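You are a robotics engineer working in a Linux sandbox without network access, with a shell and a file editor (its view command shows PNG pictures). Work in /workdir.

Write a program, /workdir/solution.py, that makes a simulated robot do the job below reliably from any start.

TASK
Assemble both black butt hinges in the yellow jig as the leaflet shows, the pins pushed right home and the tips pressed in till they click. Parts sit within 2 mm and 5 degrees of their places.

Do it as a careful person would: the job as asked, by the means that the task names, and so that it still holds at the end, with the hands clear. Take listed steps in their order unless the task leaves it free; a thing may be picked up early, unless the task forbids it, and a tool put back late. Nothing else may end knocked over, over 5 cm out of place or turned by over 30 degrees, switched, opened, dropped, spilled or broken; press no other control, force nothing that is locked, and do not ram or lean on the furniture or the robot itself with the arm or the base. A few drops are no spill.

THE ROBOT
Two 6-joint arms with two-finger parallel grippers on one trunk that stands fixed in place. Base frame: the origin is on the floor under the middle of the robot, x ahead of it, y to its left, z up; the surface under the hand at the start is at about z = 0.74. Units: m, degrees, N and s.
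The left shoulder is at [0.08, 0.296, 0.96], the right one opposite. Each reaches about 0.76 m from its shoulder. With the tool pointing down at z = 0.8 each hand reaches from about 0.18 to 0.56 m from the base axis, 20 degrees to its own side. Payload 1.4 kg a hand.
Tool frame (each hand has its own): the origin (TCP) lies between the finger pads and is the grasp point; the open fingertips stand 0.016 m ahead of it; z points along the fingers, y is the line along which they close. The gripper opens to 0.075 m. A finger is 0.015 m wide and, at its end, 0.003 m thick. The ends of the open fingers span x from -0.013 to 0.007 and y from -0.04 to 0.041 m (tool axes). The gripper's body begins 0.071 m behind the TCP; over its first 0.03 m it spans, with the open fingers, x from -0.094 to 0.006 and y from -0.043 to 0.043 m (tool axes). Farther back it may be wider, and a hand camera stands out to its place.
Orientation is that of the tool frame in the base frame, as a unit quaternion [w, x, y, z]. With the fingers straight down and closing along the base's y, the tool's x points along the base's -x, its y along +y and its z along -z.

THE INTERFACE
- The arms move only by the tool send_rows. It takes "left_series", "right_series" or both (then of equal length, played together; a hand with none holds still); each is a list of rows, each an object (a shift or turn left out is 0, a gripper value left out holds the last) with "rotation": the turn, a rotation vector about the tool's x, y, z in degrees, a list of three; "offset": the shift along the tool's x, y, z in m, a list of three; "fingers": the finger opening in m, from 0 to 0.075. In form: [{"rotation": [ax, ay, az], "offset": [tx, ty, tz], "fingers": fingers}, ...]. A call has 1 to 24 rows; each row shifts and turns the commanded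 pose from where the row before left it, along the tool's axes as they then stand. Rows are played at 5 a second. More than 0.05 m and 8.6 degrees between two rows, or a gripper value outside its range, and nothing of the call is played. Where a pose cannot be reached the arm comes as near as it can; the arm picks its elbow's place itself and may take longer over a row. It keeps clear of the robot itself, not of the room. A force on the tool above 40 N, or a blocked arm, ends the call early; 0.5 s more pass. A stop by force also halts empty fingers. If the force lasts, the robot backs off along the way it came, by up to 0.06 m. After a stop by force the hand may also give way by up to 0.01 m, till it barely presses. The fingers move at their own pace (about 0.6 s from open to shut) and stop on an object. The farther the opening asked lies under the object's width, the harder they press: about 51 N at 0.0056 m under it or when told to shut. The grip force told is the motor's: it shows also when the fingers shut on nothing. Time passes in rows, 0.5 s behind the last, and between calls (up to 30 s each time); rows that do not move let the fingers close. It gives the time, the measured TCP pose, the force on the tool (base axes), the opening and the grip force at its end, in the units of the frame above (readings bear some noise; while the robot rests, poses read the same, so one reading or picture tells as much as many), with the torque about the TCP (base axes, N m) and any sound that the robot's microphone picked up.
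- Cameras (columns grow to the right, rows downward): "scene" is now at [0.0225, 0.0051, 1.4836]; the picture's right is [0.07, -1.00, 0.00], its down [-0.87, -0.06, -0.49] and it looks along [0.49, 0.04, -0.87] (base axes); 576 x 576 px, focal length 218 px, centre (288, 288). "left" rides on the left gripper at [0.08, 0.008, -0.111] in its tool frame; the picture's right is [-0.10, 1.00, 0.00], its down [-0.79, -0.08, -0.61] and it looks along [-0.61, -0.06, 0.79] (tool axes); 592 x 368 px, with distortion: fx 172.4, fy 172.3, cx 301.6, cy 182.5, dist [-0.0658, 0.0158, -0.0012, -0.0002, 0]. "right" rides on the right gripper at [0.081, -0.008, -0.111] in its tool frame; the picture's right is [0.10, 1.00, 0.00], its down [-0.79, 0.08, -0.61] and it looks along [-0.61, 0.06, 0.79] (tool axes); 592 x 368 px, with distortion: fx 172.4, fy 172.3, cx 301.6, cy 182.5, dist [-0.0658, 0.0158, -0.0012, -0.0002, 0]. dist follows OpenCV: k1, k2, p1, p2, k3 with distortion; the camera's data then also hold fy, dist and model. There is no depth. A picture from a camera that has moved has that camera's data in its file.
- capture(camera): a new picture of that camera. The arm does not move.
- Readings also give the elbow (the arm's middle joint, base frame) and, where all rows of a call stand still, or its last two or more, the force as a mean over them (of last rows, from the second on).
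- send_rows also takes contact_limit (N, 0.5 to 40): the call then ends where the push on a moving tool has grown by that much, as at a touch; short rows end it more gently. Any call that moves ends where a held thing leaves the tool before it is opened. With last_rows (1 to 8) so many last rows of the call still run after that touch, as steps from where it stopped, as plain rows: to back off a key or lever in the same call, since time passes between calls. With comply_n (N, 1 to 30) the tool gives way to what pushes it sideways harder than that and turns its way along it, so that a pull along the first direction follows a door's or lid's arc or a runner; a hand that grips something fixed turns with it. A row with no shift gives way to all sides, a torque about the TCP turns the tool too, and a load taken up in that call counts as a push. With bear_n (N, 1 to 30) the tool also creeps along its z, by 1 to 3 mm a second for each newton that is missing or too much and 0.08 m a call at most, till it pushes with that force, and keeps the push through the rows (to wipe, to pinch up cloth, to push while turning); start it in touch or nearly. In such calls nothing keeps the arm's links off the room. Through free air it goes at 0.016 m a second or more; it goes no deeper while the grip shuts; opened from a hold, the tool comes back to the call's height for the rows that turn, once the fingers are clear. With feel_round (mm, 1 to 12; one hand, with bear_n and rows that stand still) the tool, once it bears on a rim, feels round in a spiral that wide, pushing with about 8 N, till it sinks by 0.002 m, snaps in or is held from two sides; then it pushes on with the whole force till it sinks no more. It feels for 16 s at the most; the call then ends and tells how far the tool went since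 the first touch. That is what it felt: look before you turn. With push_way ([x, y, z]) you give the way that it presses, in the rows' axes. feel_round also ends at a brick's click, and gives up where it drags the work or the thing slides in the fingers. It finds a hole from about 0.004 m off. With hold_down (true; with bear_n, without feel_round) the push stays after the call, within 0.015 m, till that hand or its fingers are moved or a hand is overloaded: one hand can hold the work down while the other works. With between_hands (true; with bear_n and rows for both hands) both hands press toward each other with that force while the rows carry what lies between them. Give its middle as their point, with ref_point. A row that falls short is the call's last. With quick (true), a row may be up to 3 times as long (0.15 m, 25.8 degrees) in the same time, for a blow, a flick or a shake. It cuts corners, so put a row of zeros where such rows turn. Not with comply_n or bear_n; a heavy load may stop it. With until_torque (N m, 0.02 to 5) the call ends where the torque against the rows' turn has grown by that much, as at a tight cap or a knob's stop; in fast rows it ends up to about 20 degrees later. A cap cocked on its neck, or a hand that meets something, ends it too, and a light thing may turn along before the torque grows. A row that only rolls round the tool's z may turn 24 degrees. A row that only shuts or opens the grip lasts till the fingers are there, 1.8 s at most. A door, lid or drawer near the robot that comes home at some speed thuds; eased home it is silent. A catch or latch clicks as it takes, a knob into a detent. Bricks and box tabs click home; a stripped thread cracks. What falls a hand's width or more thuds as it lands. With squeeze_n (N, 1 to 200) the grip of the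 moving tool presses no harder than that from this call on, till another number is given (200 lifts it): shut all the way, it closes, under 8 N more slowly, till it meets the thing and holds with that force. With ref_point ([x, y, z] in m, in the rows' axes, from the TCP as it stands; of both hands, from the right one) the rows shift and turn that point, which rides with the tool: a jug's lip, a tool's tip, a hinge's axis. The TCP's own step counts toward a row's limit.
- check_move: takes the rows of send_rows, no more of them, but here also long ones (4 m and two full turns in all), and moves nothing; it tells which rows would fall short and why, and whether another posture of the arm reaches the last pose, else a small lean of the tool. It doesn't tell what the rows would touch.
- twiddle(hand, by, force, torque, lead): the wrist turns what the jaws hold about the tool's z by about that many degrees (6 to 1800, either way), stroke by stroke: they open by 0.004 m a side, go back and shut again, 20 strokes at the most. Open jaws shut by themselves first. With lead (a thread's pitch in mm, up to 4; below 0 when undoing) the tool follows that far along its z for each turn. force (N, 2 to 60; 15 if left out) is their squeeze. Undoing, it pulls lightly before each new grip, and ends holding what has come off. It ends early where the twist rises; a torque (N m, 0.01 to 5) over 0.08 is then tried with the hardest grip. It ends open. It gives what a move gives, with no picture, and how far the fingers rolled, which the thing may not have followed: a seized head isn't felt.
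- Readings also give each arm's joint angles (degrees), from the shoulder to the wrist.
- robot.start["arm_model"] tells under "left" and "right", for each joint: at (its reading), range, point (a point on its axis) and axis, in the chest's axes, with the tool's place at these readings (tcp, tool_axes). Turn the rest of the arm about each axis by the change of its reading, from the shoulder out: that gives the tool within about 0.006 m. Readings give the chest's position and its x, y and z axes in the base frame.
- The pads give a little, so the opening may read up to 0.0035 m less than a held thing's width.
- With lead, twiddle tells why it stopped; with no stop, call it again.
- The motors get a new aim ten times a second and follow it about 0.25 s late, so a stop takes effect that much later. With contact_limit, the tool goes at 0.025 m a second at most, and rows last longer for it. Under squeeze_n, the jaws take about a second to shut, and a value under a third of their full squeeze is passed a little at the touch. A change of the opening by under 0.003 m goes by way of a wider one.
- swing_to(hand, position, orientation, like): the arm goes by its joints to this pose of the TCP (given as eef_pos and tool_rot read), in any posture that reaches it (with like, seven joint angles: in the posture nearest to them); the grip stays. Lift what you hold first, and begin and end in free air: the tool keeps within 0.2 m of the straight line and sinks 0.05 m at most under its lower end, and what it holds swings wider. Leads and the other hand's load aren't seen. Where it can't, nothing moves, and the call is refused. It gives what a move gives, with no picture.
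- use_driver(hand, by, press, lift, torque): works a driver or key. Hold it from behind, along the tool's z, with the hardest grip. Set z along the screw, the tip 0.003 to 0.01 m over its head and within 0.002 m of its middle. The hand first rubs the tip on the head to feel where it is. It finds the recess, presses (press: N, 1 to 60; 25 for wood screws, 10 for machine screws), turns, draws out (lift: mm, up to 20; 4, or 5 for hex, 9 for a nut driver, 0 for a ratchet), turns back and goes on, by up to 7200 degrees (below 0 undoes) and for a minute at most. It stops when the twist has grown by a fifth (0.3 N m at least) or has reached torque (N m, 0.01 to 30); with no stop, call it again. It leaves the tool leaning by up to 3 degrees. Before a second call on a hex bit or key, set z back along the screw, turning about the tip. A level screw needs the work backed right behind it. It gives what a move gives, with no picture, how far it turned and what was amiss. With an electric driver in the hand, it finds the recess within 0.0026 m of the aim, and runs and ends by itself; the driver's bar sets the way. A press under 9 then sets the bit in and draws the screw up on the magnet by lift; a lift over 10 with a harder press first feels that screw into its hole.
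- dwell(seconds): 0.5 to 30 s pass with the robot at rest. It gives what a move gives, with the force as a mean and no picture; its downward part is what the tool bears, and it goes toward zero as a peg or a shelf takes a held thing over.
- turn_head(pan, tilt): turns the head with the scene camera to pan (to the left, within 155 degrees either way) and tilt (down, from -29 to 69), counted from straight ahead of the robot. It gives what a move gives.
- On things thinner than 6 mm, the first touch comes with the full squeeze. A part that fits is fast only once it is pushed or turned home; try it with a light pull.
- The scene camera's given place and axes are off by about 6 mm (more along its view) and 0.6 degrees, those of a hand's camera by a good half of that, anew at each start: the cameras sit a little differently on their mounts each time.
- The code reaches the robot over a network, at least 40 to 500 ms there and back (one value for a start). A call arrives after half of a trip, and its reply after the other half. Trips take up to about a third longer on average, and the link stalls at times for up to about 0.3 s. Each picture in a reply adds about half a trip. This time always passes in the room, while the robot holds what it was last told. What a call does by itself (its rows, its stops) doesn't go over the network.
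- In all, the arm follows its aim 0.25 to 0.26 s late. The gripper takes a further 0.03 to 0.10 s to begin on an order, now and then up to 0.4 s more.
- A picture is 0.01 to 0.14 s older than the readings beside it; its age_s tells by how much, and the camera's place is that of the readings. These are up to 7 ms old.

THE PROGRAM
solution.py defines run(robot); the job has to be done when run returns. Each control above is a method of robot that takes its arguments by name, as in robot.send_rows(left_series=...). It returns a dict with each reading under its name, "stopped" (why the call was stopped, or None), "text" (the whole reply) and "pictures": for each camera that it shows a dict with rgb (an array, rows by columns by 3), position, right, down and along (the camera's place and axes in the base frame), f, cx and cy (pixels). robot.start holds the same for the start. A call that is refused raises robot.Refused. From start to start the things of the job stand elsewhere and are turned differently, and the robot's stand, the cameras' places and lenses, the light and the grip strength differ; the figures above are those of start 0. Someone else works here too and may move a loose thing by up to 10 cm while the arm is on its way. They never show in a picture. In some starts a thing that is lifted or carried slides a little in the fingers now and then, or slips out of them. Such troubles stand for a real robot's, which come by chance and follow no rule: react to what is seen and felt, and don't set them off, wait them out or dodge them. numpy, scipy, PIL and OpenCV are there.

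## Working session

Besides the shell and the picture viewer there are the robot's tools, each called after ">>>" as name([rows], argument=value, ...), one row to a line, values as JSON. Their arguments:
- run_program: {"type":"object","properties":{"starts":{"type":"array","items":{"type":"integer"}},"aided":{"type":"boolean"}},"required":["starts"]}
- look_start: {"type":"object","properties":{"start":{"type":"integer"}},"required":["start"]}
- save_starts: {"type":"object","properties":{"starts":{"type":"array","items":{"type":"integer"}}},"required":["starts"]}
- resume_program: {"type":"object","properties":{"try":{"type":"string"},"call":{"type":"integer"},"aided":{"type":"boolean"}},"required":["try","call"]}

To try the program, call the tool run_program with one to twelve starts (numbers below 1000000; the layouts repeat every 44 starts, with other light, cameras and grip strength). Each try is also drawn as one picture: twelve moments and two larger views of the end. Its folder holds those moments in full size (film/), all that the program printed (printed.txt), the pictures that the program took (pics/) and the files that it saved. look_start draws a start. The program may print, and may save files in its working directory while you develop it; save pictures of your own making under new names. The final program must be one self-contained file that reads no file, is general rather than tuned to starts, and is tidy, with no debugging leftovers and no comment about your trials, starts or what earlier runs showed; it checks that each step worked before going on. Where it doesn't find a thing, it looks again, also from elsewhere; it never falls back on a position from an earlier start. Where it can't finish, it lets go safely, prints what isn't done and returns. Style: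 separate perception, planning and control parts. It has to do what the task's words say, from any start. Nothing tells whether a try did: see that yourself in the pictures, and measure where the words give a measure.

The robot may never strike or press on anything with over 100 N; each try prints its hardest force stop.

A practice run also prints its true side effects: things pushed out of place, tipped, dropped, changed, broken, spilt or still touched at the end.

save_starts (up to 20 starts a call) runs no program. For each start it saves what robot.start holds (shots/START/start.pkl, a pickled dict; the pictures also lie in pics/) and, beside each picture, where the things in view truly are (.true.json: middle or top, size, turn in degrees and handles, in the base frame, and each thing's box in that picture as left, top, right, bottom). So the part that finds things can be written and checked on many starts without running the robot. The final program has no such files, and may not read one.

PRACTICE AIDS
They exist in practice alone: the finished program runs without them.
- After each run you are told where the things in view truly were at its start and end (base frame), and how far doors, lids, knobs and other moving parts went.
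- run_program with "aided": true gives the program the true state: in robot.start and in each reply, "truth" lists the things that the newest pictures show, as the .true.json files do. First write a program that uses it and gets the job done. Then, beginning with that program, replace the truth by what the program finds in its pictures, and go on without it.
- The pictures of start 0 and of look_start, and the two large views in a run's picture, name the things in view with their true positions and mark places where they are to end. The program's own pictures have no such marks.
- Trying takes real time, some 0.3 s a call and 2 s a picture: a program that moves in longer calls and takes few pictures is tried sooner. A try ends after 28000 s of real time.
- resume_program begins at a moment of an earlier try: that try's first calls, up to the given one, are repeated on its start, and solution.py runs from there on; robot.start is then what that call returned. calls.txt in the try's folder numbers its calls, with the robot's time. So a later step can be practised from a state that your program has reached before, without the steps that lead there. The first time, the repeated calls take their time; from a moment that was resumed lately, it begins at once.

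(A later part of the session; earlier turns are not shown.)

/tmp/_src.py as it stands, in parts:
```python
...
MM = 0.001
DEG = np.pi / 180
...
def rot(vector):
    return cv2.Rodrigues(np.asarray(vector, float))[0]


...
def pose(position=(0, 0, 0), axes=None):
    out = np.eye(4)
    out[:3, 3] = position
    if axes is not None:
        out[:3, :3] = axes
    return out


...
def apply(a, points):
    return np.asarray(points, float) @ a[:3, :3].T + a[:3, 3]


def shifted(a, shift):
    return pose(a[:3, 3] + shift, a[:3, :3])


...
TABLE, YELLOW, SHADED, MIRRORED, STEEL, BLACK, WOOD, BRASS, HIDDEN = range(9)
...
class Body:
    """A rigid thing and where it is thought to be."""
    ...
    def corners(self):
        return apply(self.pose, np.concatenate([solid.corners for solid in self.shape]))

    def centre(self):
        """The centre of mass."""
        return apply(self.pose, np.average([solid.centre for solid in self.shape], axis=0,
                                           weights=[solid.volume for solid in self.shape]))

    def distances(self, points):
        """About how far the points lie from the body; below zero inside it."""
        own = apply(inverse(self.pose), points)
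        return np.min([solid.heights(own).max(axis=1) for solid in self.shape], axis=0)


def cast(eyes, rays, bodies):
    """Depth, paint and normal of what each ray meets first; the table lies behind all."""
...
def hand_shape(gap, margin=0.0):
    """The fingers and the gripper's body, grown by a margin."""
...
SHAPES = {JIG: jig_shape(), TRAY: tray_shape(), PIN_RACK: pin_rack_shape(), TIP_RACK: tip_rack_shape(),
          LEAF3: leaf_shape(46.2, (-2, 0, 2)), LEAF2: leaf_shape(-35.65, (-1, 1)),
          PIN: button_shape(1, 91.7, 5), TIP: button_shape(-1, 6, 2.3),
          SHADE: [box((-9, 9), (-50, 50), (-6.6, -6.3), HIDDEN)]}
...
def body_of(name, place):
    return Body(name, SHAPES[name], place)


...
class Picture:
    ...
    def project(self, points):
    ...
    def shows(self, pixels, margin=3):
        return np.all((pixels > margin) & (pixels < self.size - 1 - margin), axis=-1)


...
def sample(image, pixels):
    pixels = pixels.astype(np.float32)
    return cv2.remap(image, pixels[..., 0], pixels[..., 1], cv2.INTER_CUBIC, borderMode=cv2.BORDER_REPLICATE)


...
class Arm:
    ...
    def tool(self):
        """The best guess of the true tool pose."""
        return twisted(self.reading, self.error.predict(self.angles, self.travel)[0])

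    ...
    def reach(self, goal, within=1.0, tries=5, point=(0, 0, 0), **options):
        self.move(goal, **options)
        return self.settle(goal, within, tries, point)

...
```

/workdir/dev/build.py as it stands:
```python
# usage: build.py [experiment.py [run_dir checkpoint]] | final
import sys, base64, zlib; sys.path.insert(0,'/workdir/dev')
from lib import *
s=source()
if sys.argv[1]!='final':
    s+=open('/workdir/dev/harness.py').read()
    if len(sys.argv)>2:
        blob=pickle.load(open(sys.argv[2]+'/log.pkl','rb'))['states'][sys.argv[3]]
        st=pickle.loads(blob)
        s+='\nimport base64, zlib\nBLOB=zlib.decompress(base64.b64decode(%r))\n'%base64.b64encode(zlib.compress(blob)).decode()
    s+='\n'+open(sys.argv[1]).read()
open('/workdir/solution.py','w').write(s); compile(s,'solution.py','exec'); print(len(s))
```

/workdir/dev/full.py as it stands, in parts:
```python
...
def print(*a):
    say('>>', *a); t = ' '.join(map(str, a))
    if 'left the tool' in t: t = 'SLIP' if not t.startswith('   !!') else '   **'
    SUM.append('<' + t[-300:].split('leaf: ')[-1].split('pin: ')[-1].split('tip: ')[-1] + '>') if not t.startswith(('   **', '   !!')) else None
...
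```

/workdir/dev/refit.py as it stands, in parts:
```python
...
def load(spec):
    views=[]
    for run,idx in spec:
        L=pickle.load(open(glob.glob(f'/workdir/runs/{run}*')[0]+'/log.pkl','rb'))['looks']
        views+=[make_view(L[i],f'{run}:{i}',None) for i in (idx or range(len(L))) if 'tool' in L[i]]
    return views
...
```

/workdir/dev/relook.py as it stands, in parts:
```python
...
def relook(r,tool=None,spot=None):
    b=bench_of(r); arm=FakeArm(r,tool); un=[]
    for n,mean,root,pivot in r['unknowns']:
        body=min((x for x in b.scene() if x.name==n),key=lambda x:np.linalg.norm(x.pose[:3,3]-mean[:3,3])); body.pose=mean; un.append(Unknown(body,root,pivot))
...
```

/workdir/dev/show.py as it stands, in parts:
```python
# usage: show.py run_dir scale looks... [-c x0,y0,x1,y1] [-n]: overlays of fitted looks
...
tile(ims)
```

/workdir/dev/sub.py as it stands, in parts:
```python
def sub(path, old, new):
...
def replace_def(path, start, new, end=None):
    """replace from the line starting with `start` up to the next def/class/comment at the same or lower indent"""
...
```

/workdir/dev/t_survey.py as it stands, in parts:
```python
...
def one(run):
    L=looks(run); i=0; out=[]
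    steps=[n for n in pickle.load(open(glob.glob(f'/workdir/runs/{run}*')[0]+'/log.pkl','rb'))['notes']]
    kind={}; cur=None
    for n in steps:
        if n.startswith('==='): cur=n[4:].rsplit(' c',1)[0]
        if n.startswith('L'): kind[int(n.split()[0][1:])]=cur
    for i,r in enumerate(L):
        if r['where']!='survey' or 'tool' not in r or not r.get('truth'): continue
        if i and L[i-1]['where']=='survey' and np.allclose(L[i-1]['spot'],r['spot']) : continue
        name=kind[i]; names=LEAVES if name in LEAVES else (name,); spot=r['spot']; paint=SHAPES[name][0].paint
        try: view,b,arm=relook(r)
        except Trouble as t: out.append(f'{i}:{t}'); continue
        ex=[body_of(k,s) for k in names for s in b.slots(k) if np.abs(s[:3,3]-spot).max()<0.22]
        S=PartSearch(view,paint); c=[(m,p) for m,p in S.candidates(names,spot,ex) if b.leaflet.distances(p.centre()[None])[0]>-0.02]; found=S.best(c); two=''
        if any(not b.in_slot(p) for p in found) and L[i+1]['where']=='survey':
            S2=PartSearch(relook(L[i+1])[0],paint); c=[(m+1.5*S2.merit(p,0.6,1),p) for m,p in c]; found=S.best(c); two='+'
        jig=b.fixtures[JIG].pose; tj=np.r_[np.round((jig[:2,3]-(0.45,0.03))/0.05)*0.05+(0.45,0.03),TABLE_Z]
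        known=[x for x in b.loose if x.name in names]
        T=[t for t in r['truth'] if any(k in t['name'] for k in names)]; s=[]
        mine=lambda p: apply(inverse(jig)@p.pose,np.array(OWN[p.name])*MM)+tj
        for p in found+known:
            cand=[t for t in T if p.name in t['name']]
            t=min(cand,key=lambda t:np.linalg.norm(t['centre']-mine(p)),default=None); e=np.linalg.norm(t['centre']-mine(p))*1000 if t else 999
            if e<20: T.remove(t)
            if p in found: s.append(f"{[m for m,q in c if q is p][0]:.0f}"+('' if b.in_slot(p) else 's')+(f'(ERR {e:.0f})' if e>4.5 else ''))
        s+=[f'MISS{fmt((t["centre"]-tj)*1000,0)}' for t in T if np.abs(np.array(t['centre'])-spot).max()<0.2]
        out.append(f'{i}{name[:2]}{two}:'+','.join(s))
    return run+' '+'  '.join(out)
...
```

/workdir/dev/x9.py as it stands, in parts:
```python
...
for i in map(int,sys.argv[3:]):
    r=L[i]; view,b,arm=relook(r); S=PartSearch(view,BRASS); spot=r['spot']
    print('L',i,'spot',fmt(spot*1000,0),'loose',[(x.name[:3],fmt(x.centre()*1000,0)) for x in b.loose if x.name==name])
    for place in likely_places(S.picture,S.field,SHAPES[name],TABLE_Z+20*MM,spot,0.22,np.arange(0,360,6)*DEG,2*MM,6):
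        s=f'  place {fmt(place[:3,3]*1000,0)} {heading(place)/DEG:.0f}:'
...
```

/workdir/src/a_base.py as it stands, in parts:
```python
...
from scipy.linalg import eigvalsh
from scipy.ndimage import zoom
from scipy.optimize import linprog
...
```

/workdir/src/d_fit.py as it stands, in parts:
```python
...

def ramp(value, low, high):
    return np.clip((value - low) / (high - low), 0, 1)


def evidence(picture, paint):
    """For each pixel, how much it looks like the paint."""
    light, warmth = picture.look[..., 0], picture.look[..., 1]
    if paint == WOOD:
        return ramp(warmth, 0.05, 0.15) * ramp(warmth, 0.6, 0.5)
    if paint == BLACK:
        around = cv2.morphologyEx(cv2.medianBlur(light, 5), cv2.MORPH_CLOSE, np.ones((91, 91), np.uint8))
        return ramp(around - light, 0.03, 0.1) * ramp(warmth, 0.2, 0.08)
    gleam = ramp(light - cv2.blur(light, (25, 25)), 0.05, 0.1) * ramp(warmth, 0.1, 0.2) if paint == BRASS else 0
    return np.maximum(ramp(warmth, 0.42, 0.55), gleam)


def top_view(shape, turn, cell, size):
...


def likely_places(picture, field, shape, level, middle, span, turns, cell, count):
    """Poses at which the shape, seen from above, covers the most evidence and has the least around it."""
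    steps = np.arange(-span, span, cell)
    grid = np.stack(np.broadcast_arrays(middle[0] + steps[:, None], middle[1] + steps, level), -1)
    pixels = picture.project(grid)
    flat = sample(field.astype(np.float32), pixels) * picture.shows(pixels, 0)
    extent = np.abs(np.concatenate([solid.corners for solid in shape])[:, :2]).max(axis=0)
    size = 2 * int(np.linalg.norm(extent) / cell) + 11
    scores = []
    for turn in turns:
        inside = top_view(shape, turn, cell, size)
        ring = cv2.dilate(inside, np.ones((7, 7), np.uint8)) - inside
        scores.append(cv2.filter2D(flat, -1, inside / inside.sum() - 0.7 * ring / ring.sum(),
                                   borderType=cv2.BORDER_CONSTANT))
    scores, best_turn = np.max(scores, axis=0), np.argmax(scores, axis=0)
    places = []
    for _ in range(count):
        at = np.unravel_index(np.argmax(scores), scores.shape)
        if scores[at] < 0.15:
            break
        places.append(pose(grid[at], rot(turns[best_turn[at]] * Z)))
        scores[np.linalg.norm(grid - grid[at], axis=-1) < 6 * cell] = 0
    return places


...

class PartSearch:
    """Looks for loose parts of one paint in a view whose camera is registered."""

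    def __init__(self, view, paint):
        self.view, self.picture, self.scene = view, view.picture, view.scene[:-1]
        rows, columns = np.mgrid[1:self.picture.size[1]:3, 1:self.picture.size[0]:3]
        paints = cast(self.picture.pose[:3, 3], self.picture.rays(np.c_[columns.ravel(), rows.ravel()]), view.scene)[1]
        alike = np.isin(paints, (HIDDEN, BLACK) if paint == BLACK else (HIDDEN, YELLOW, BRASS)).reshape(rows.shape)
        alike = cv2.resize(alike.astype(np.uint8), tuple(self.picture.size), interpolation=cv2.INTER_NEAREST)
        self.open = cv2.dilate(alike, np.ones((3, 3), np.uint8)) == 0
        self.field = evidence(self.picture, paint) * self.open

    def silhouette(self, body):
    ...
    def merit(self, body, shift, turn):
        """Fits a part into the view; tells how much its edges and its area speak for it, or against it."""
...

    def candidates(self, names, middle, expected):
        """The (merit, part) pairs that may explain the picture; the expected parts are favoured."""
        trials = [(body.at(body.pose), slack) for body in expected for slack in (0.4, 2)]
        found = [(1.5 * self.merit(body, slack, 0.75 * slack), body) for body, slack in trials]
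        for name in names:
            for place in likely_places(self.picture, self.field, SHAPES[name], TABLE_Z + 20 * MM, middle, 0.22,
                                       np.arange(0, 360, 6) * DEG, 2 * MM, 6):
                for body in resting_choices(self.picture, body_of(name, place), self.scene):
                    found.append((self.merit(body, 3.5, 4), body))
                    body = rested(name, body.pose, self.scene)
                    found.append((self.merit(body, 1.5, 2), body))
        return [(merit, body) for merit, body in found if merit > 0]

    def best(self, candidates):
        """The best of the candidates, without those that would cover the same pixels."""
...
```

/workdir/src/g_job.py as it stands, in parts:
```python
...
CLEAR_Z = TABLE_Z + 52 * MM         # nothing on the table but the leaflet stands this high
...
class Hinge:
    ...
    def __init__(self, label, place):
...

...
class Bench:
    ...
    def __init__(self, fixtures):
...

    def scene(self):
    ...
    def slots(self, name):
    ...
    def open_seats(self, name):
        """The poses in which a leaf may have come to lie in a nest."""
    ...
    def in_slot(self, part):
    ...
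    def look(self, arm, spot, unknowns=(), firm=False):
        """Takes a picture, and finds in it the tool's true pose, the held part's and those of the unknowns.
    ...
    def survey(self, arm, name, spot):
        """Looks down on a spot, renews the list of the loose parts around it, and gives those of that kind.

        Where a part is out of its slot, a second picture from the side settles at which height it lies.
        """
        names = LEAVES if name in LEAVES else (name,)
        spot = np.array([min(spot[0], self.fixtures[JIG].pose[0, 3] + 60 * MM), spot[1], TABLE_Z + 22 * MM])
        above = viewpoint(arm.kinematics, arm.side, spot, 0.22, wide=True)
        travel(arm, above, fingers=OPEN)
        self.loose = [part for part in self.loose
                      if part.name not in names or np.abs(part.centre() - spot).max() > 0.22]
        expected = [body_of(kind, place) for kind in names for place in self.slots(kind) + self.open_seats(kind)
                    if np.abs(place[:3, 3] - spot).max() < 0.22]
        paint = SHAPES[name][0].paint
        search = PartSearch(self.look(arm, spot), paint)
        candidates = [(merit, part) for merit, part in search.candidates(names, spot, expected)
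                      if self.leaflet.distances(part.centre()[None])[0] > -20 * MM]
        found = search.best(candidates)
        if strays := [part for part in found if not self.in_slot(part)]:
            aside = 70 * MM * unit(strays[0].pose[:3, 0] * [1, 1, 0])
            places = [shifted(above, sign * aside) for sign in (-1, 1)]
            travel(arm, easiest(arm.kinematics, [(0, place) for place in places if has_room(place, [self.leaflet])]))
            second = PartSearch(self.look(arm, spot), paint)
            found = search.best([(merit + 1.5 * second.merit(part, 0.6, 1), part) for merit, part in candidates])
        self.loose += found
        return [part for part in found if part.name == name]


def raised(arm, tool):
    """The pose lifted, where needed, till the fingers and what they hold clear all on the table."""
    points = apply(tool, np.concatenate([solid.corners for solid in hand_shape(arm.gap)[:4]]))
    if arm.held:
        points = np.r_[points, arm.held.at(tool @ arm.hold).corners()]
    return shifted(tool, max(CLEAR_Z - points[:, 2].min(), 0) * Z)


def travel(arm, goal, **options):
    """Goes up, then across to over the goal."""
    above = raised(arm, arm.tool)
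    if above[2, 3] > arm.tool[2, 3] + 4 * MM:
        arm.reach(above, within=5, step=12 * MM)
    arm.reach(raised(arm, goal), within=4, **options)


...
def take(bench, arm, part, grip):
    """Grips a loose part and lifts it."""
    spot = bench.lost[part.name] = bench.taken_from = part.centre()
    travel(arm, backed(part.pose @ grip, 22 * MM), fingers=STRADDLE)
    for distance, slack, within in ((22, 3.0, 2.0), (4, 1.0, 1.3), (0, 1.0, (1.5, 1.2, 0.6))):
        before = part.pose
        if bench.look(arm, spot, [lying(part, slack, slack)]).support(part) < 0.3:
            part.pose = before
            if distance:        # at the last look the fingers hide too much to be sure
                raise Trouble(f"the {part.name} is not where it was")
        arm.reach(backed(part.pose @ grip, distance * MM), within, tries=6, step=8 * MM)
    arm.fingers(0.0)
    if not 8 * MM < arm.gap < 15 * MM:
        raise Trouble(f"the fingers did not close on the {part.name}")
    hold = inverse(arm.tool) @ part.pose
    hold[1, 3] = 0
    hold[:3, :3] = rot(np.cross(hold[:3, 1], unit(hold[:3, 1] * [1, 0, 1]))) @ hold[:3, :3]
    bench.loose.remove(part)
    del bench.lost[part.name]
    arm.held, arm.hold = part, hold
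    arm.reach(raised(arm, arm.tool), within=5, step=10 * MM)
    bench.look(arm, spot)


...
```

View /tmp/a.png

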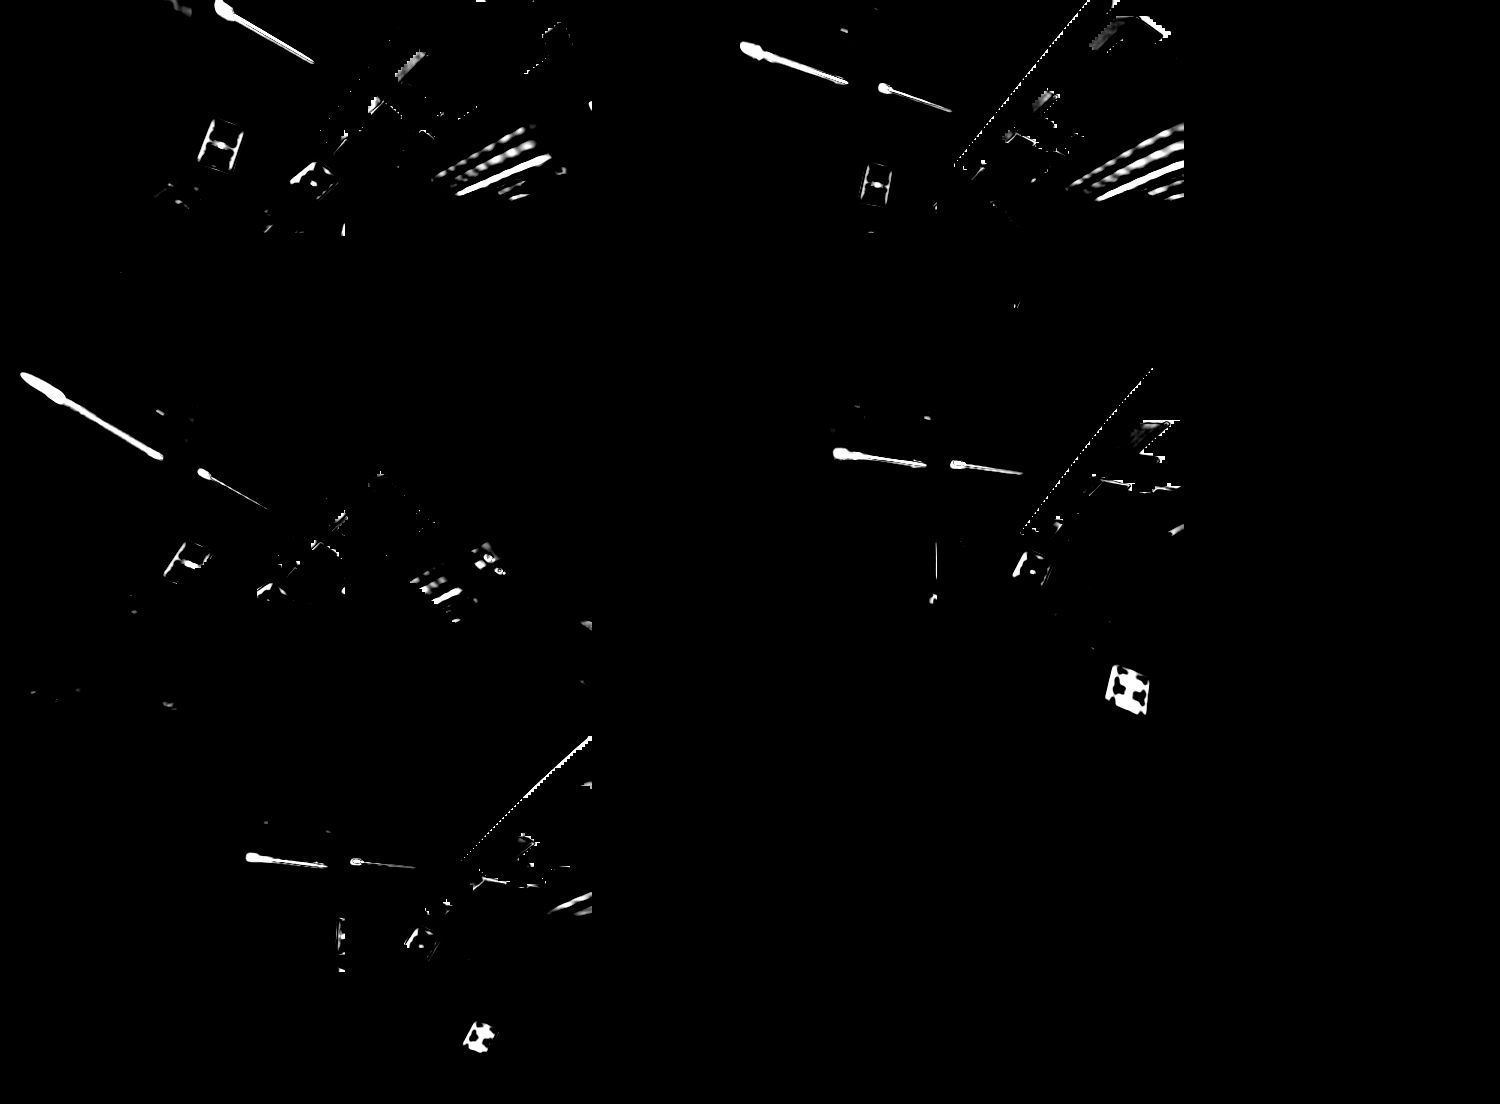

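```bash
cd /workdir && python3 dev/calls.py 027_start209 178 202 | cut -c1-200; python3 - <<'E'
import pickle,glob,collections
import numpy as np
G=collections.defaultdict(list)
for d in sorted(glob.glob('runs/02[1-7]_*')):
    try: L=pickle.load(open(d+'/log.pkl','rb'))
    except Exception as e: continue
    for r in L['looks']:
        if r['held'] and r['where']=='take': G[r['held'][0]].append(r['gap']*1000)
for k,v in G.items(): print(k,len(v),np.percentile(v,[0,1,10,50,90,100]).round(1))
E
```

```text
178 r 2 pos [600.5 -34.5 792.6] lead [-0.1 14.9 -0.6 2.1 -0.3 1.2] F [-1.1 -2.2 2.0] J [27 55 78 7 78 -68] dq[0.8 0.9 -0.9 -1.5 -1.5 0.9] g11.8  
179 r 2 pos [600.6 -31.9 792.7] lead [-0.4 15.7 -1.2 2.1 -0.4 1.1] F [-3.2 -2.4 2.8] J [27 55 77 8 78 -68] dq[0.9 0.9 -0.7 -1.7 -1.4 1.0] g11.8  
180 r 1 pos [600.6 -30.8 792.4] lead [-0.7 16.3 -1.5 2.1 -0.5 1.2] F [-5.5 -3.0 3.7] J [27 55 77 8 78 -68] dq[1.0 0.9 -0.5 -2.0 -1.4 1.0] g11.8  
181 r 5 pos [600.2 -23.2 794.6] lead [-3.9 30.6 4.3 3.5 -1.3 3.6] F [0.8 -2.5 0.4] J [27 55 76 7 77 -67] dq[1.8 0.7 -0.7 -2.9 -3.2 0.3] g11.8  
182 r 5 pos [600.3 -21.2 794.5] lead [-8.7 50.0 12.9 6.2 -2.1 6.8] F [-1.3 -7.6 4.0] J [28 56 76 8 77 -67] dq[2.8 0.3 -0.5 -4.7 -6.0 0.1] g11.8  
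183 r 5 pos [600.0 -19.6 794.8] lead [-14.1 69.5 21.7 8.8 -2.7 9.8] F [-3.0 -11.1 2.7] J [28 56 76 7 77 -67] dq[3.8 0.1 -0.9 -6.0 -8.7 0.2] g11.8  
184 r 9 pos [600.9 -24.7 792.8] lead [-1.0 10.2 -1.9 1.1 -0.7 1.0] F [-4.6 -3.1 2.0] J [27 56 76 8 78 -67] dq[0.7 0.5 0.1 -1.8 -0.7 0.4] g11.8  
185 r 1 pos [602.8 -21.1 795.4] lead [-2.9 6.6 -4.5 0.8 0.4 0.6] F [-0.1 -1.0 1.8] J [28 56 76 7 78 -67] dq[0.5 0.5 0.1 -0.7 -0.8 0.5] g21.6  
186 r 4 pos [594.3 -29.4 810.8] lead [-0.4 1.4 8.2 0.5 -0.6 -0.1] F [1.1 0.3 0.0] J [27 52 80 7 78 -68] dq[0.1 -1.3 0.7 -0.3 0.1 0.4] g21.6  
187 r 4 pos [592.0 -30.3 823.9] lead [2.3 2.8 11.1 0.6 -0.9 -0.2] F [-0.4 0.7 -1.0] J [27 50 80 9 78 -68] dq[0.2 -0.9 -0.5 0.3 0.1 0.4] g21.6  
188 r 6 pos [612.2 42.8 833.4] lead [5.2 10.6 5.7 1.9 -2.0 1.0] F [0.2 -0.3 2.0] J [38 60 65 9 99 -82] dq[0.3 0.5 -0.5 -2.9 -0.7 -0.4] g75.0  
189 r 2 pos [612.7 43.6 832.7] lead [7.5 15.7 3.6 3.3 -2.8 1.8] F [-4.0 -2.3 4.3] J [38 61 64 9 99 -83] dq[0.2 1.1 -0.4 -5.2 -1.8 -0.4] g75.0  
190 r 2 pos [613.1 44.3 832.4] lead [9.6 20.2 1.6 4.9 -3.4 2.5] F [-6.0 -3.2 6.1] J [38 61 64 9 99 -83] dq[0.1 1.7 -0.2 -7.3 -3.0 -0.3] g75.0  
191 r 2 pos [614.0 43.0 831.1] lead [10.9 26.3 0.8 6.3 -4.1 3.4] F [-12.7 -7.2 11.6] J [38 61 64 9 99 -83] dq[0.2 2.3 -0.4 -9.2 -4.1 -0.2] g75.0  
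192 r 2 pos [613.9 43.6 831.1] lead [12.5 31.4 -0.5 7.8 -4.5 4.5] F [-14.1 -7.3 12.3] J [38 61 64 9 100 -83] dq[0.1 2.9 -0.4 -10.8 -5.5 -0.2] g75.1  
193 r 7 pos [613.5 40.6 833.2] lead [1.7 5.5 7.1 0.9 -0.6 0.3] F [0.1 0.3 1.4] J [38 61 64 9 100 -83] dq[0.3 -0.2 -0.7 -0.3 -0.3 0.1] g74.8  
194 r 1 pos [613.6 42.5 833.7] lead [1.6 3.6 6.6 0.7 -0.7 0.0] F [0.1 0.2 0.4] J [38 61 64 9 100 -83] dq[0.2 -0.3 -0.6 -0.2 -0.1 0.3] g22.2  
195 r 4 pos [599.3 34.1 848.4] lead [1.5 5.1 10.5 0.8 -1.1 -0.2] F [2.2 1.0 0.2] J [38 55 71 8 100 -83] dq[0.4 -0.5 -0.7 -0.1 0.5 0.4] g22.2  
196 r 4 pos [617.4 51.4 836.9] lead [0.1 3.4 2.8 0.2 -0.1 0.1] F [-0.3 0.0 0.1] J [38 61 65 6 98 -83] dq[0.2 0.1 -0.7 0.5 -0.1 0.1] g75.0  
197 r 1 pos [616.8 52.2 836.6] lead [-0.4 2.2 -1.7 0.0 0.2 0.1] F [-1.5 -1.4 0.6] J [38 61 65 6 98 -83] dq[0.2 0.4 -0.7 0.5 -0.1 0.2] g75.0  
198 r 1 pos [617.6 52.1 836.1] lead [-1.7 1.4 -5.8 -0.4 0.9 0.1] F [-0.6 -0.4 0.6] J [38 61 65 5 98 -83] dq[0.1 0.7 -0.8 1.0 -0.2 0.2] g74.9  
199 r 1 pos [617.3 53.2 835.9] lead [-2.6 -0.6 -9.8 -0.5 1.3 0.2] F [-0.1 -0.2 1.7] J [38 61 64 6 98 -83] dq[0.1 0.8 -0.4 1.0 -0.4 0.2] g74.9  
200 r 1 pos [617.5 53.6 835.4] lead [-3.7 -2.6 -13.5 -0.6 1.8 0.0] F [-4.4 -2.3 3.6] J [38 61 64 6 98 -83] dq[-0.0 0.9 -0.2 1.1 -0.6 0.3] g74.9  
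201 r 1 pos [618.6 52.2 835.6] lead [-5.9 -3.1 -17.4 -1.0 2.4 -0.1] F [0.5 0.5 3.8] J [38 61 64 6 98 -83] dq[-0.1 1.0 0.1 1.4 -0.6 0.6] g74.9  
202 capture
three-knuckle leaf 50 [11.8 11.8 11.9 12.1 12.3 13.5]
two-knuckle leaf 40 [ 0.   4.5 11.8 12.  12.2 12.3]
pin 42 [ 0.3  4.8 11.4 11.6 11.8 11.9]
tip 39 [11.2 11.2 11.4 11.6 11.8 11.9]
```

```bash
cd /workdir && cp -r src /tmp/src_027 && cat dev/sub.py && python3 - <<'E'
import sys; sys.path.insert(0,'dev')
from sub import *
replace_def('src/d_fit.py','def likely_places(','''def likely_places(picture, field, shape, level, middle, span, turns, cell, count, rounds=1):
    """Poses at which the shape, seen from above, covers the most evidence and has the least around it.

    Each round gives up to count poses, and leaves the next one only the evidence that its best does not explain.
    """
    steps = np.arange(-span, span, cell)
    grid = np.stack(np.broadcast_arrays(middle[0] + steps[:, None], middle[1] + steps, level), -1)
    pixels = picture.project(grid)
    flat = sample(field.astype(np.float32), pixels) * picture.shows(pixels, 0)
    extent = np.abs(np.concatenate([solid.corners for solid in shape])[:, :2]).max(axis=0)
    size = 2 * int(np.linalg.norm(extent) / cell) + 11
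    kernels, places = [], []
    for turn in turns:
        inside = top_view(shape, turn, cell, size)
        ring = cv2.dilate(inside, np.ones((7, 7), np.uint8)) - inside
        kernels.append(inside / inside.sum() - 0.7 * ring / ring.sum())
    for _ in range(rounds):
        scores = [cv2.filter2D(flat, -1, kernel, borderType=cv2.BORDER_CONSTANT) for kernel in kernels]
        scores, best_turn = np.max(scores, axis=0), np.argmax(scores, axis=0)
        for rank in range(count):
            at = np.unravel_index(np.argmax(scores), scores.shape)
            if scores[at] < 0.15:
                break
            places.append(pose(grid[at], rot(turns[best_turn[at]] * Z)))
            scores[np.linalg.norm(grid - grid[at], axis=-1) < 6 * cell] = 0
            if rank == 0:
                flat[Body("guess", shape, places[-1]).distances(grid.reshape(-1, 3)).reshape(flat.shape) < 3 * cell] = 0
    return places
''')
sub('src/d_fit.py','''    def __init__(self, view, paint):
        self.view, self.picture, self.scene = view, view.picture, view.scene[:-1]
        rows, columns = np.mgrid[1:self.picture.size[1]:3, 1:self.picture.size[0]:3]
        paints = cast(self.picture.pose[:3, 3], self.picture.rays(np.c_[columns.ravel(), rows.ravel()]), view.scene)[1]
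''','''    def __init__(self, view, paint, leaflet):
        self.view, self.picture, self.scene = view, view.picture, view.scene[:-1]
        rows, columns = np.mgrid[1:self.picture.size[1]:3, 1:self.picture.size[0]:3]
        rays = self.picture.rays(np.c_[columns.ravel(), rows.ravel()])
        paints = cast(self.picture.pose[:3, 3], rays, view.scene + [leaflet])[1]
''')
sub('src/d_fit.py','''TABLE_Z + 20 * MM, middle, 0.22,
                                       np.arange(0, 360, 6) * DEG, 2 * MM, 6):''','''TABLE_Z + 16 * MM, middle,
                                       SEARCH_SPAN + 70 * MM, np.arange(0, 360, 6) * DEG, 2 * MM, 3, rounds=4):''')
sub('src/d_fit.py','''def ramp(value''','''SEARCH_SPAN = 0.17      # loose parts are looked for this far around a spot


def ramp(value''')
sub('src/g_job.py','''        self.loose = [part for part in self.loose
                      if part.name not in names or np.abs(part.centre() - spot).max() > 0.22]
        expected = [body_of(kind, place) for kind in names for place in self.slots(kind) + self.open_seats(kind)
                    if np.abs(place[:3, 3] - spot).max() < 0.22]
        paint = SHAPES[name][0].paint
        search = PartSearch(self.look(arm, spot), paint)
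        candidates = [(merit, part) for merit, part in search.candidates(names, spot, expected)
                      if self.leaflet.distances(part.centre()[None])[0] > -20 * MM]
        found = search.best(candidates)
        if strays := [part for part in found if not self.in_slot(part)]:
''','''        self.loose = [part for part in self.loose if part.name not in names or not within_span(part, spot)]
        expected = [body_of(kind, place) for kind in names for place in self.slots(kind) + self.open_seats(kind)]
        paint = SHAPES[name][0].paint
        search = PartSearch(self.look(arm, spot), paint, self.leaflet)
        candidates = search.candidates(names, spot, [part for part in expected if within_span(part, spot, 80 * MM)])
        found = [part for part in search.best(candidates) if within_span(part, spot)]
        if strays := [part for part in found if not self.in_slot(part)]:
''')
sub('src/g_job.py','''            second = PartSearch(self.look(arm, spot), paint)
            found = search.best([(merit + 1.5 * second.merit(part, 0.6, 1), part) for merit, part in candidates])
''','''            second = PartSearch(self.look(arm, spot), paint, self.leaflet)
            candidates = [(merit + 1.5 * second.merit(part, 0.6, 1), part) for merit, part in candidates]
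            found = [part for part in search.best(candidates) if within_span(part, spot)]
''')
sub('src/d_fit.py','''class PartSearch:''','''def within_span(part, spot, margin=0.0):
    return np.abs(part.centre() - spot).max() < SEARCH_SPAN + margin


class PartSearch:''')
replace_def('src/g_job.py','def raised(','''def raised(arm, tool, gap=0.0):
    """The pose lifted, where needed, till the fingers, opened to at least that gap, and their load clear all on the table."""
    points = apply(tool, np.concatenate([solid.corners for solid in hand_shape(max(gap, arm.gap))[:4]]))
    if arm.held:
        points = np.r_[points, arm.held.at(tool @ arm.hold).corners()]
    return shifted(tool, max(CLEAR_Z - points[:, 2].min(), 0) * Z)
''')
replace_def('src/g_job.py','def travel(','''def travel(arm, goal, fingers=None):
    """Goes up, then across to over the goal."""
    above = raised(arm, arm.tool, fingers or 0)
    if above[2, 3] > arm.tool[2, 3] + 4 * MM:
        arm.reach(above, within=5, step=12 * MM)
    arm.reach(raised(arm, goal, fingers or 0), within=4, fingers=fingers)
''')
sub('src/g_job.py','if not 8 * MM < arm.gap < 15 * MM:','if not 10 * MM < arm.gap < 15 * MM:')
sub('dev/t_survey.py','''ex=[body_of(k,s) for k in names for s in b.slots(k) if np.abs(s[:3,3]-spot).max()<0.22]
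        S=PartSearch(view,paint); c=[(m,p) for m,p in S.candidates(names,spot,ex) if b.leaflet.distances(p.centre()[None])[0]>-0.02]; found=S.best(c); two=\'\'''','''ex=[body_of(k,s) for k in names for s in b.slots(k) if within_span(body_of(k,s),spot,0.08)]
        S=PartSearch(view,paint,b.leaflet); c=S.candidates(names,spot,ex); found=[p for p in S.best(c) if within_span(p,spot)]; two=\'\'''')
sub('dev/t_survey.py','''S2=PartSearch(relook(L[i+1])[0],paint); c=[(m+1.5*S2.merit(p,0.6,1),p) for m,p in c]; found=S.best(c); two='+\'''','''S2=PartSearch(relook(L[i+1])[0],paint,b.leaflet); c=[(m+1.5*S2.merit(p,0.6,1),p) for m,p in c]; found=[p for p in S.best(c) if within_span(p,spot)]; two='+\'''')
sub('dev/t_survey.py',"max()<0.2]","max()<0.16]")
E
grep -n "travel(" src/g_job.py | grep -v "fingers=" ; time python3 dev/t_survey.py 027_start206 027_start201 027_start209 027_start210
```

```text
def sub(path, old, new):
    path='/workdir/'+path; s=open(path).read(); assert s.count(old)==1,(path,old[:80],s.count(old)); open(path,'w').write(s.replace(old,new))
def replace_def(path, start, new, end=None):
    """replace from the line starting with `start` up to the next def/class/comment at the same or lower indent"""
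    path='/workdir/'+path; L=open(path).read().split('\n')
    i=[k for k,l in enumerate(L) if l.startswith(start)]; assert len(i)==1,(start,i); i=i[0]
    ind=len(start)-len(start.lstrip()); j=i+1
    while j<len(L) and (not L[j].strip() or len(L[j])-len(L[j].lstrip())>ind): j+=1
    while not L[j-1].strip(): j-=1
    if not new.strip():
        while j<len(L) and not L[j].strip(): j+=1
        L[i:j]=[]
    else: L[i:j]=new.strip('\n').split('\n')
    open(path,'w').write('\n'.join(L))
127:            travel(arm, easiest(arm.kinematics, [(0, place) for place in places if has_room(place, [self.leaflet])]))
233:        travel(arm, shifted(place, height * Z) @ inverse(arm.hold))
290:        travel(arm, tool_for(aim, clear + 8 * MM))
027_start201 0th:134,97,95,81  10tw:135,123,64  23pi:67(ERR 7),50(ERR 8)  34ti:21,16  43th:124,93  54tw:116  64pi:61(ERR 8)  69pi+:58s  82ti:19
027_start206 0th:116(ERR 5),109(ERR 5),99,96  9tw:109(ERR 5),107(ERR 5),105  18pi:57,31  23pi+:49s  24pi:MISS[25 -193 5]  25pi+:75,MISS[25 -193 5]  26pi+:13s  31pi+:110,35s  32pi+:106,29s  33pi:43  34pi+:71(ERR 5),34s  35pi+:78(ERR 6),32s(ERR 5)  48ti:15,13  58th:119(ERR 5),100  67tw:113(ERR 5)  76pi:36  86ti:13
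027_start209 0th:138,64,49,40  9tw:140,58,54  14tw:110,42,MISS[-36 367 24]  15tw:92,86,41  24pi:73,26  35ti:14,13  44th:71,67  54tw:69  63pi:27  73ti:16
027_start210 0th:110,109,103,96  9tw:108,97,97  18pi:63,62  29ti:15,15  34ti+:22s,MISS[-135 266 23]  45th:97,92  54tw:98  63pi:63  73ti:17
real	2m24.696s
user	4m39.037s
sys	0m1.948s
```

```bash
cd /workdir && python3 - <<'E'
import sys; sys.path.insert(0,'dev')
from sub import *
sub('src/d_fit.py','''        alike = np.isin(paints, (HIDDEN, BLACK) if paint == BLACK else (HIDDEN, YELLOW, BRASS)).reshape(rows.shape)
        alike = cv2.resize(alike.astype(np.uint8), tuple(self.picture.size), interpolation=cv2.INTER_NEAREST)
        self.open = cv2.dilate(alike, np.ones((3, 3), np.uint8)) == 0
        self.field = evidence(self.picture, paint) * self.open
''','''        paints = cv2.resize(paints.reshape(rows.shape).astype(np.uint8), tuple(self.picture.size),
                            interpolation=cv2.INTER_NEAREST)
        alike = np.isin(paints, (HIDDEN, BLACK) if paint == BLACK else (HIDDEN, YELLOW, BRASS))
        self.open = ~binary_dilation(alike, np.ones((3, 3)))
        bare = ~binary_dilation(paints != TABLE, np.ones((9, 9)))
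        self.field = evidence(self.picture, paint, bare) * self.open
''')
sub('src/d_fit.py','''def evidence(picture, paint):
    """For each pixel, how much it looks like the paint."""''','''def evidence(picture, paint, bare=False):
    """For each pixel, how much it looks like the paint; on the bare table a little warmth is enough for brass."""''')
sub('src/d_fit.py','''    return np.maximum(ramp(warmth, 0.42, 0.55), gleam)''','''    return np.maximum(ramp(warmth + 0.22 * bare, 0.42, 0.55), gleam)''')
sub('src/a_base.py','from scipy.ndimage import zoom','from scipy.ndimage import binary_dilation, zoom')
E
sed -i 's/S=PartSearch(view,BRASS)/S=PartSearch(view,BRASS,b.leaflet)/; s/TABLE_Z+20\*MM,spot,0.22,np.arange(0,360,6)\*DEG,2\*MM,6)/TABLE_Z+16*MM,spot,0.24,np.arange(0,360,6)*DEG,2*MM,3,4)/' dev/x9.py
python3 dev/x9.py 027_start206 pin 25 26 | cut -c1-150;  python3 dev/x9.py 027_start210 tip 34 35 | cut -c1-150; python3 dev/show.py 027_start210 1.2 34 35 -n -c 0,0,592,368; cp /tmp/a.png /tmp/b.png;  python3 dev/x9.py 027_start210 tip 34 35 >/dev/null
```

```text
L 25 spot [471 -198 762] loose []
  place [481 -348 756] 0: [[478 -323 764] 0 m56 54]
  place [471 -204 756] 0: [[476 -183 745] 1 m44 44]
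  place [481 -274 756] 180: [[478 -293 766] 180 m-1 -5]
  place [471 -204 756] 0: [[476 -183 745] 1 m44 44]
  place [471 -136 756] 180: [[474 -153 745] -175 m4 7]
  place [471 -216 756] 0: [[476 -183 745] 1 m38 44]
  place [379 -66 756] -90: [[399 -58 746] -89 m-21 -17]
  place [443 -66 756] 90: [[419 -58 745] 89 m-23 -19]
  place [395 -66 756] -90: [[417 -58 746] -89 m-16 -13]
L 26 spot [381 -108 762] loose []
  place [467 -198 756] 0: [[473 -180 744] 1 m41 42]
  place [481 -334 756] 0: [[474 -308 767] -3 m11 13] [[481 -320 755] -2 m13 41]
  place [481 -268 756] 180: [[474 -284 767] 180 m24 -7] [[481 -293 755] 176 m29 20]
  place [481 -334 756] 0: [[474 -308 767] -3 m11 13] [[481 -320 755] -2 m13 41]
  place [481 -268 756] 180: [[474 -284 767] 180 m24 -7] [[481 -293 755] 176 m29 20]
  place [481 -346 756] 0: [[475 -318 764] 0 m60 59] [[482 -327 753] -2 m51 15]
  place [479 -22 756] -90:
L 34 spot [384 165 762] loose []
  place [312 195 756] 168: [[309 187 746] 166 m18 18]
  place [308 183 756] -30: [[309 187 746] -21 m7 9]
  place [320 185 756] 72: [[311 185 746] 82 m1 2]
  place [410 365 756] -84: [[415 363 764] -85 m-16 -16]
  place [422 365 756] 90:
  place [398 365 756] -90:
  place [378 95 756] 84:
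  place [366 95 756] -84:
  place [300 93 756] -102:
  place [300 93 756] -102:
  place [394 293 756] -90: [[401 289 764] -92 m-11 -9]
  place [502 93 756] 102:
L 35 spot [384 165 762] loose []
  place [308 195 756] 168: [[308 188 746] 167 m12 12]
  place [306 183 756] -12: [[308 188 746] -12 m7 6]
  place [394 367 756] 84: [[384 359 764] 89 m-4 -15]
  place [394 367 756] 84: [[384 359 764] 89 m-4 -15]
  place [382 369 756] -102: [[386 359 764] -103 m-6 -11]
  place [410 367 756] -90: [[412 358 764] -93 m-5 -14]
  place [422 367 756] 96: [[409 358 764] 92 m-6 -15]
  place [410 367 756] -90: [[412 358 764] -93 m-5 -14]
  place [372 95 756] -102:
  place [372 95 756] -102:
  place [386 91 756] 66:
  place [298 95 756] -102:
```

View /tmp/b.png

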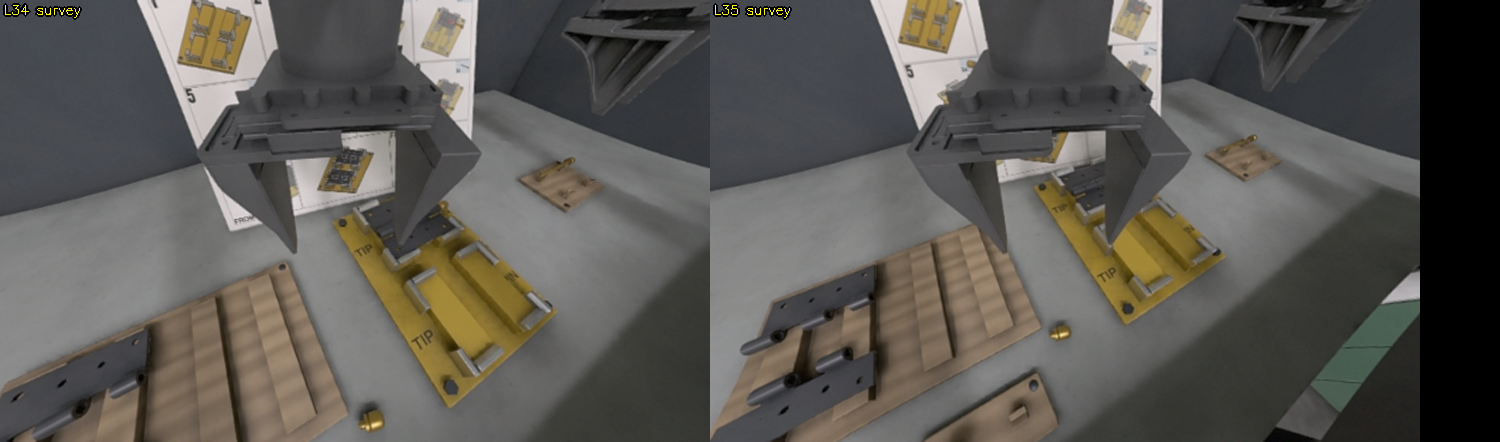

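```bash
cd /workdir && ls runs | cut -c1-3 | uniq -c | tail -12; (timeout 570 python3 dev/t_survey.py 027 025 | cut -c1-330)
```

```text
      1 016
      2 017
      2 018
      1 019
      3 020
      1 021
      2 022
      1 023
     12 024
      6 025
      1 026
     12 027
025_start104 0th:112,109,82,47  9tw:121,111,44  18pi:84,59  30ti:15,15  39th:105,50  49tw:105  58pi:66  69ti:16
025_start110 0th+:224s,176,175,111(ERR 5)  6th+:204s,186s,85(ERR 5),MISS[-36 367 24]  18tw+:237s,181,129(ERR 5)  28pi:74,57  44ti:17,17  55th:116,91  65tw:110  76pi:51  81pi:66  91ti:18
025_start17 0th+:242,171,117,81s  13th+:142s  18th+:144s  28tw:131,109,65  37pi:74,30  56ti:21,14  78th:137,64  87tw:134  96pi:62  107ti:21
025_start37 0th:120,94,93,33  10tw:124,88,29  21pi:77,67  38ti:19,17  49th:83,31  59tw:93  70pi:73  80ti:18
025_start39 0th:110,99,97,87  5th+:185s  16tw:108,100,78  27pi:76,70  54ti:19,13  64th:111,93  74tw:90  84pi:63  94ti:18
025_start9 0th:149,108,85,63  9tw:136,104,66  18pi+:115,41  21pi:70,30  23pi:93,41  38pi:67,36  41pi:81,33  44pi:76,43  46pi:92,39  59ti:13,7  69th:106,66  79tw:103  88pi:37  90pi:39  101ti:7
027_start200 0th+:201,195,138,90s  12tw:118,112,87  21pi:73,62  31ti:10,10  40th:113,83  49tw:117  58pi:61  68ti:9
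027_start201 0th:134,97,95,81  10tw:135,123,64  23pi:67(ERR 7),50(ERR 8)  34ti:21,16  43th:124,93  54tw:116  64pi:61(ERR 8)  69pi+:70s  82ti:19
027_start202 0th+:205s,196,113,111  12tw+:201s,195,99  23pi:87,31  34ti:14,13  43th:110,65  53tw:110  62pi:52  72ti:13
027_start203 0th:129,114,105,98  9tw:132,98,93  18pi:79,54  28ti:20,17  38th:107,93  48tw:105  57pi:58  67ti:20
027_start204 0th:117(ERR 5),94(ERR 5),83,64(ERR 5)  9tw:121(ERR 5),89(ERR 5),76  20pi:74(ERR 6),58(ERR 6)  31ti:13(ERR 7),13(ERR 7)  41th:96(ERR 5),71  50tw:91(ERR 5)  61pi:49(ERR 6)  71ti:13(ERR 7)
027_start205 0th:130,112,53,50  9tw:132,117,73  19pi:76,55  31ti:18,14  40th:138,55  50tw:134  60pi:55  71ti:18
027_start206 0th:116(ERR 5),109(ERR 5),99,96  9tw:109(ERR 5),107(ERR 5),105  18pi:57,31  23pi+:98s  24pi+:45s  25pi+:77,46s  26pi+:81s  31pi+:110,105s  32pi+:106,105s  33pi:43  34pi+:79s,71(ERR 5)  35pi+:102s(ERR 5),78(ERR 6)  48ti:15,13  58th:119(ERR 5),100  67tw:113(ERR 5)  76pi:36  86ti:13
027_start207 0th:128(ERR 5),117(ERR 5),62(ERR 5),52(ERR 5)  11tw:135(ERR 5),128(ERR 5),79(ERR 5)  20pi:74,18(ERR 5)  31ti:21(ERR 5),12  42th:144(ERR 5),85(ERR 5)  51tw:136(ERR 5)  60pi:30(ERR 5)  72ti:18(ERR 5)
027_start208 0th:128,113,89,88  9tw:132,104,83  19pi:78,53  29ti:19,15  38th:106,94  48tw:105  59pi:55  70ti:19
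027_start209 0th:138,64,49,40  9tw:140,58,54  14tw:110,42,MISS[-36 367 24]  15tw:92,86,41  24pi:73,26  35ti:14,13  44th:71,67  54tw:69  63pi:27  73ti:16
027_start210 0th:110,109,103,96  9tw:108,97,97  18pi:63,62  29ti:15,15  34ti+:34s,MISS[-135 266 23]  45th:97,92  54tw:98  63pi:63  73ti:17
027_start211 0th:113,112,86,86  10tw:117,94,92  20pi:60,50  31ti:19,17  40th:101(ERR 5),88  49tw:101(ERR 5)  59pi:59  70ti:16
```

```bash
cd /workdir && python3 - <<'E'
import glob,re,os
for d in sorted(glob.glob('runs/0[12]*')):
    f=d+'/notes.txt'
    if not os.path.exists(f): continue
    N=open(f).read().split('\n'); step=''; last=''
    for i,l in enumerate(N):
        if l.startswith('==='): step=l[4:14]
        if l.startswith('L'): last=l.split()[2]
        if '!!' in l and 'left the tool' in l:
            nxt=[re.search(r'TRUE\[[^]]*\].*',x).group(0)[:70] for x in N[i:i+25] if 'see ' in x and 'False' in x and 'TRUE' in x][:1]
            print(d[5:],step,'after',last,re.search(r'call \d+',l).group(0),re.search(r'row \d+',l).group(0) if 'row' in l else '',nxt)
E
```

```text
017_start1 three-knuc after take call 19 row 10 []
017_start1 pin c144 t after take call 162 row 9 []
018_start0 two-knuckl after take call 671 row 4 []
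018_start1 pin c209 t after take call 227 row 1 []
020_start0 pin c302 t after take call 320 row 1 []
020_start39 two-knuckl after take call 450 row 3 ['TRUE[41 0 31] err[-4.1 3.4 5.6] tilt90 z[0.764, 0.777] 4.6s']
025_start110 three-knuc after take call 28 row 1 ['TRUE[37 232 25] err[-2.5 -1.8 -0.5] tilt90 z[0.758, 0.771] 3.3s']
025_start110 pin c388 t after take call 408 row 1 []
025_start39 three-knuc after take call 21 row 12 ['TRUE[51 95 24] err[-0.2 -0.5 -0.6] tilt108 z[0.739, 0.788] 6.0s']
027_start201 pin c372 t after take call 392 row 10 ['TRUE[20 -256 10] err[1.4 -2.2 -1.0] tilt83 z[0.737, 0.763] 2.9s']
027_start206 pin c78 t= after take call 100 row 12 ['TRUE[29 -332 24] err[-4.8 -0.4 4.0] tilt90 z[0.758, 0.771] 2.5s']
027_start209 two-knuckl after take call 63 row 1 []
027_start210 tip c148 t after take call 165 row 8 ['TRUE[-94 151 7] err[2.2 3.3 -0.6] tilt90 z[0.738, 0.755] 1.7s']
```

```bash
cd /workdir && python3 dev/build.py dev/full.py
```

```text
100631
```

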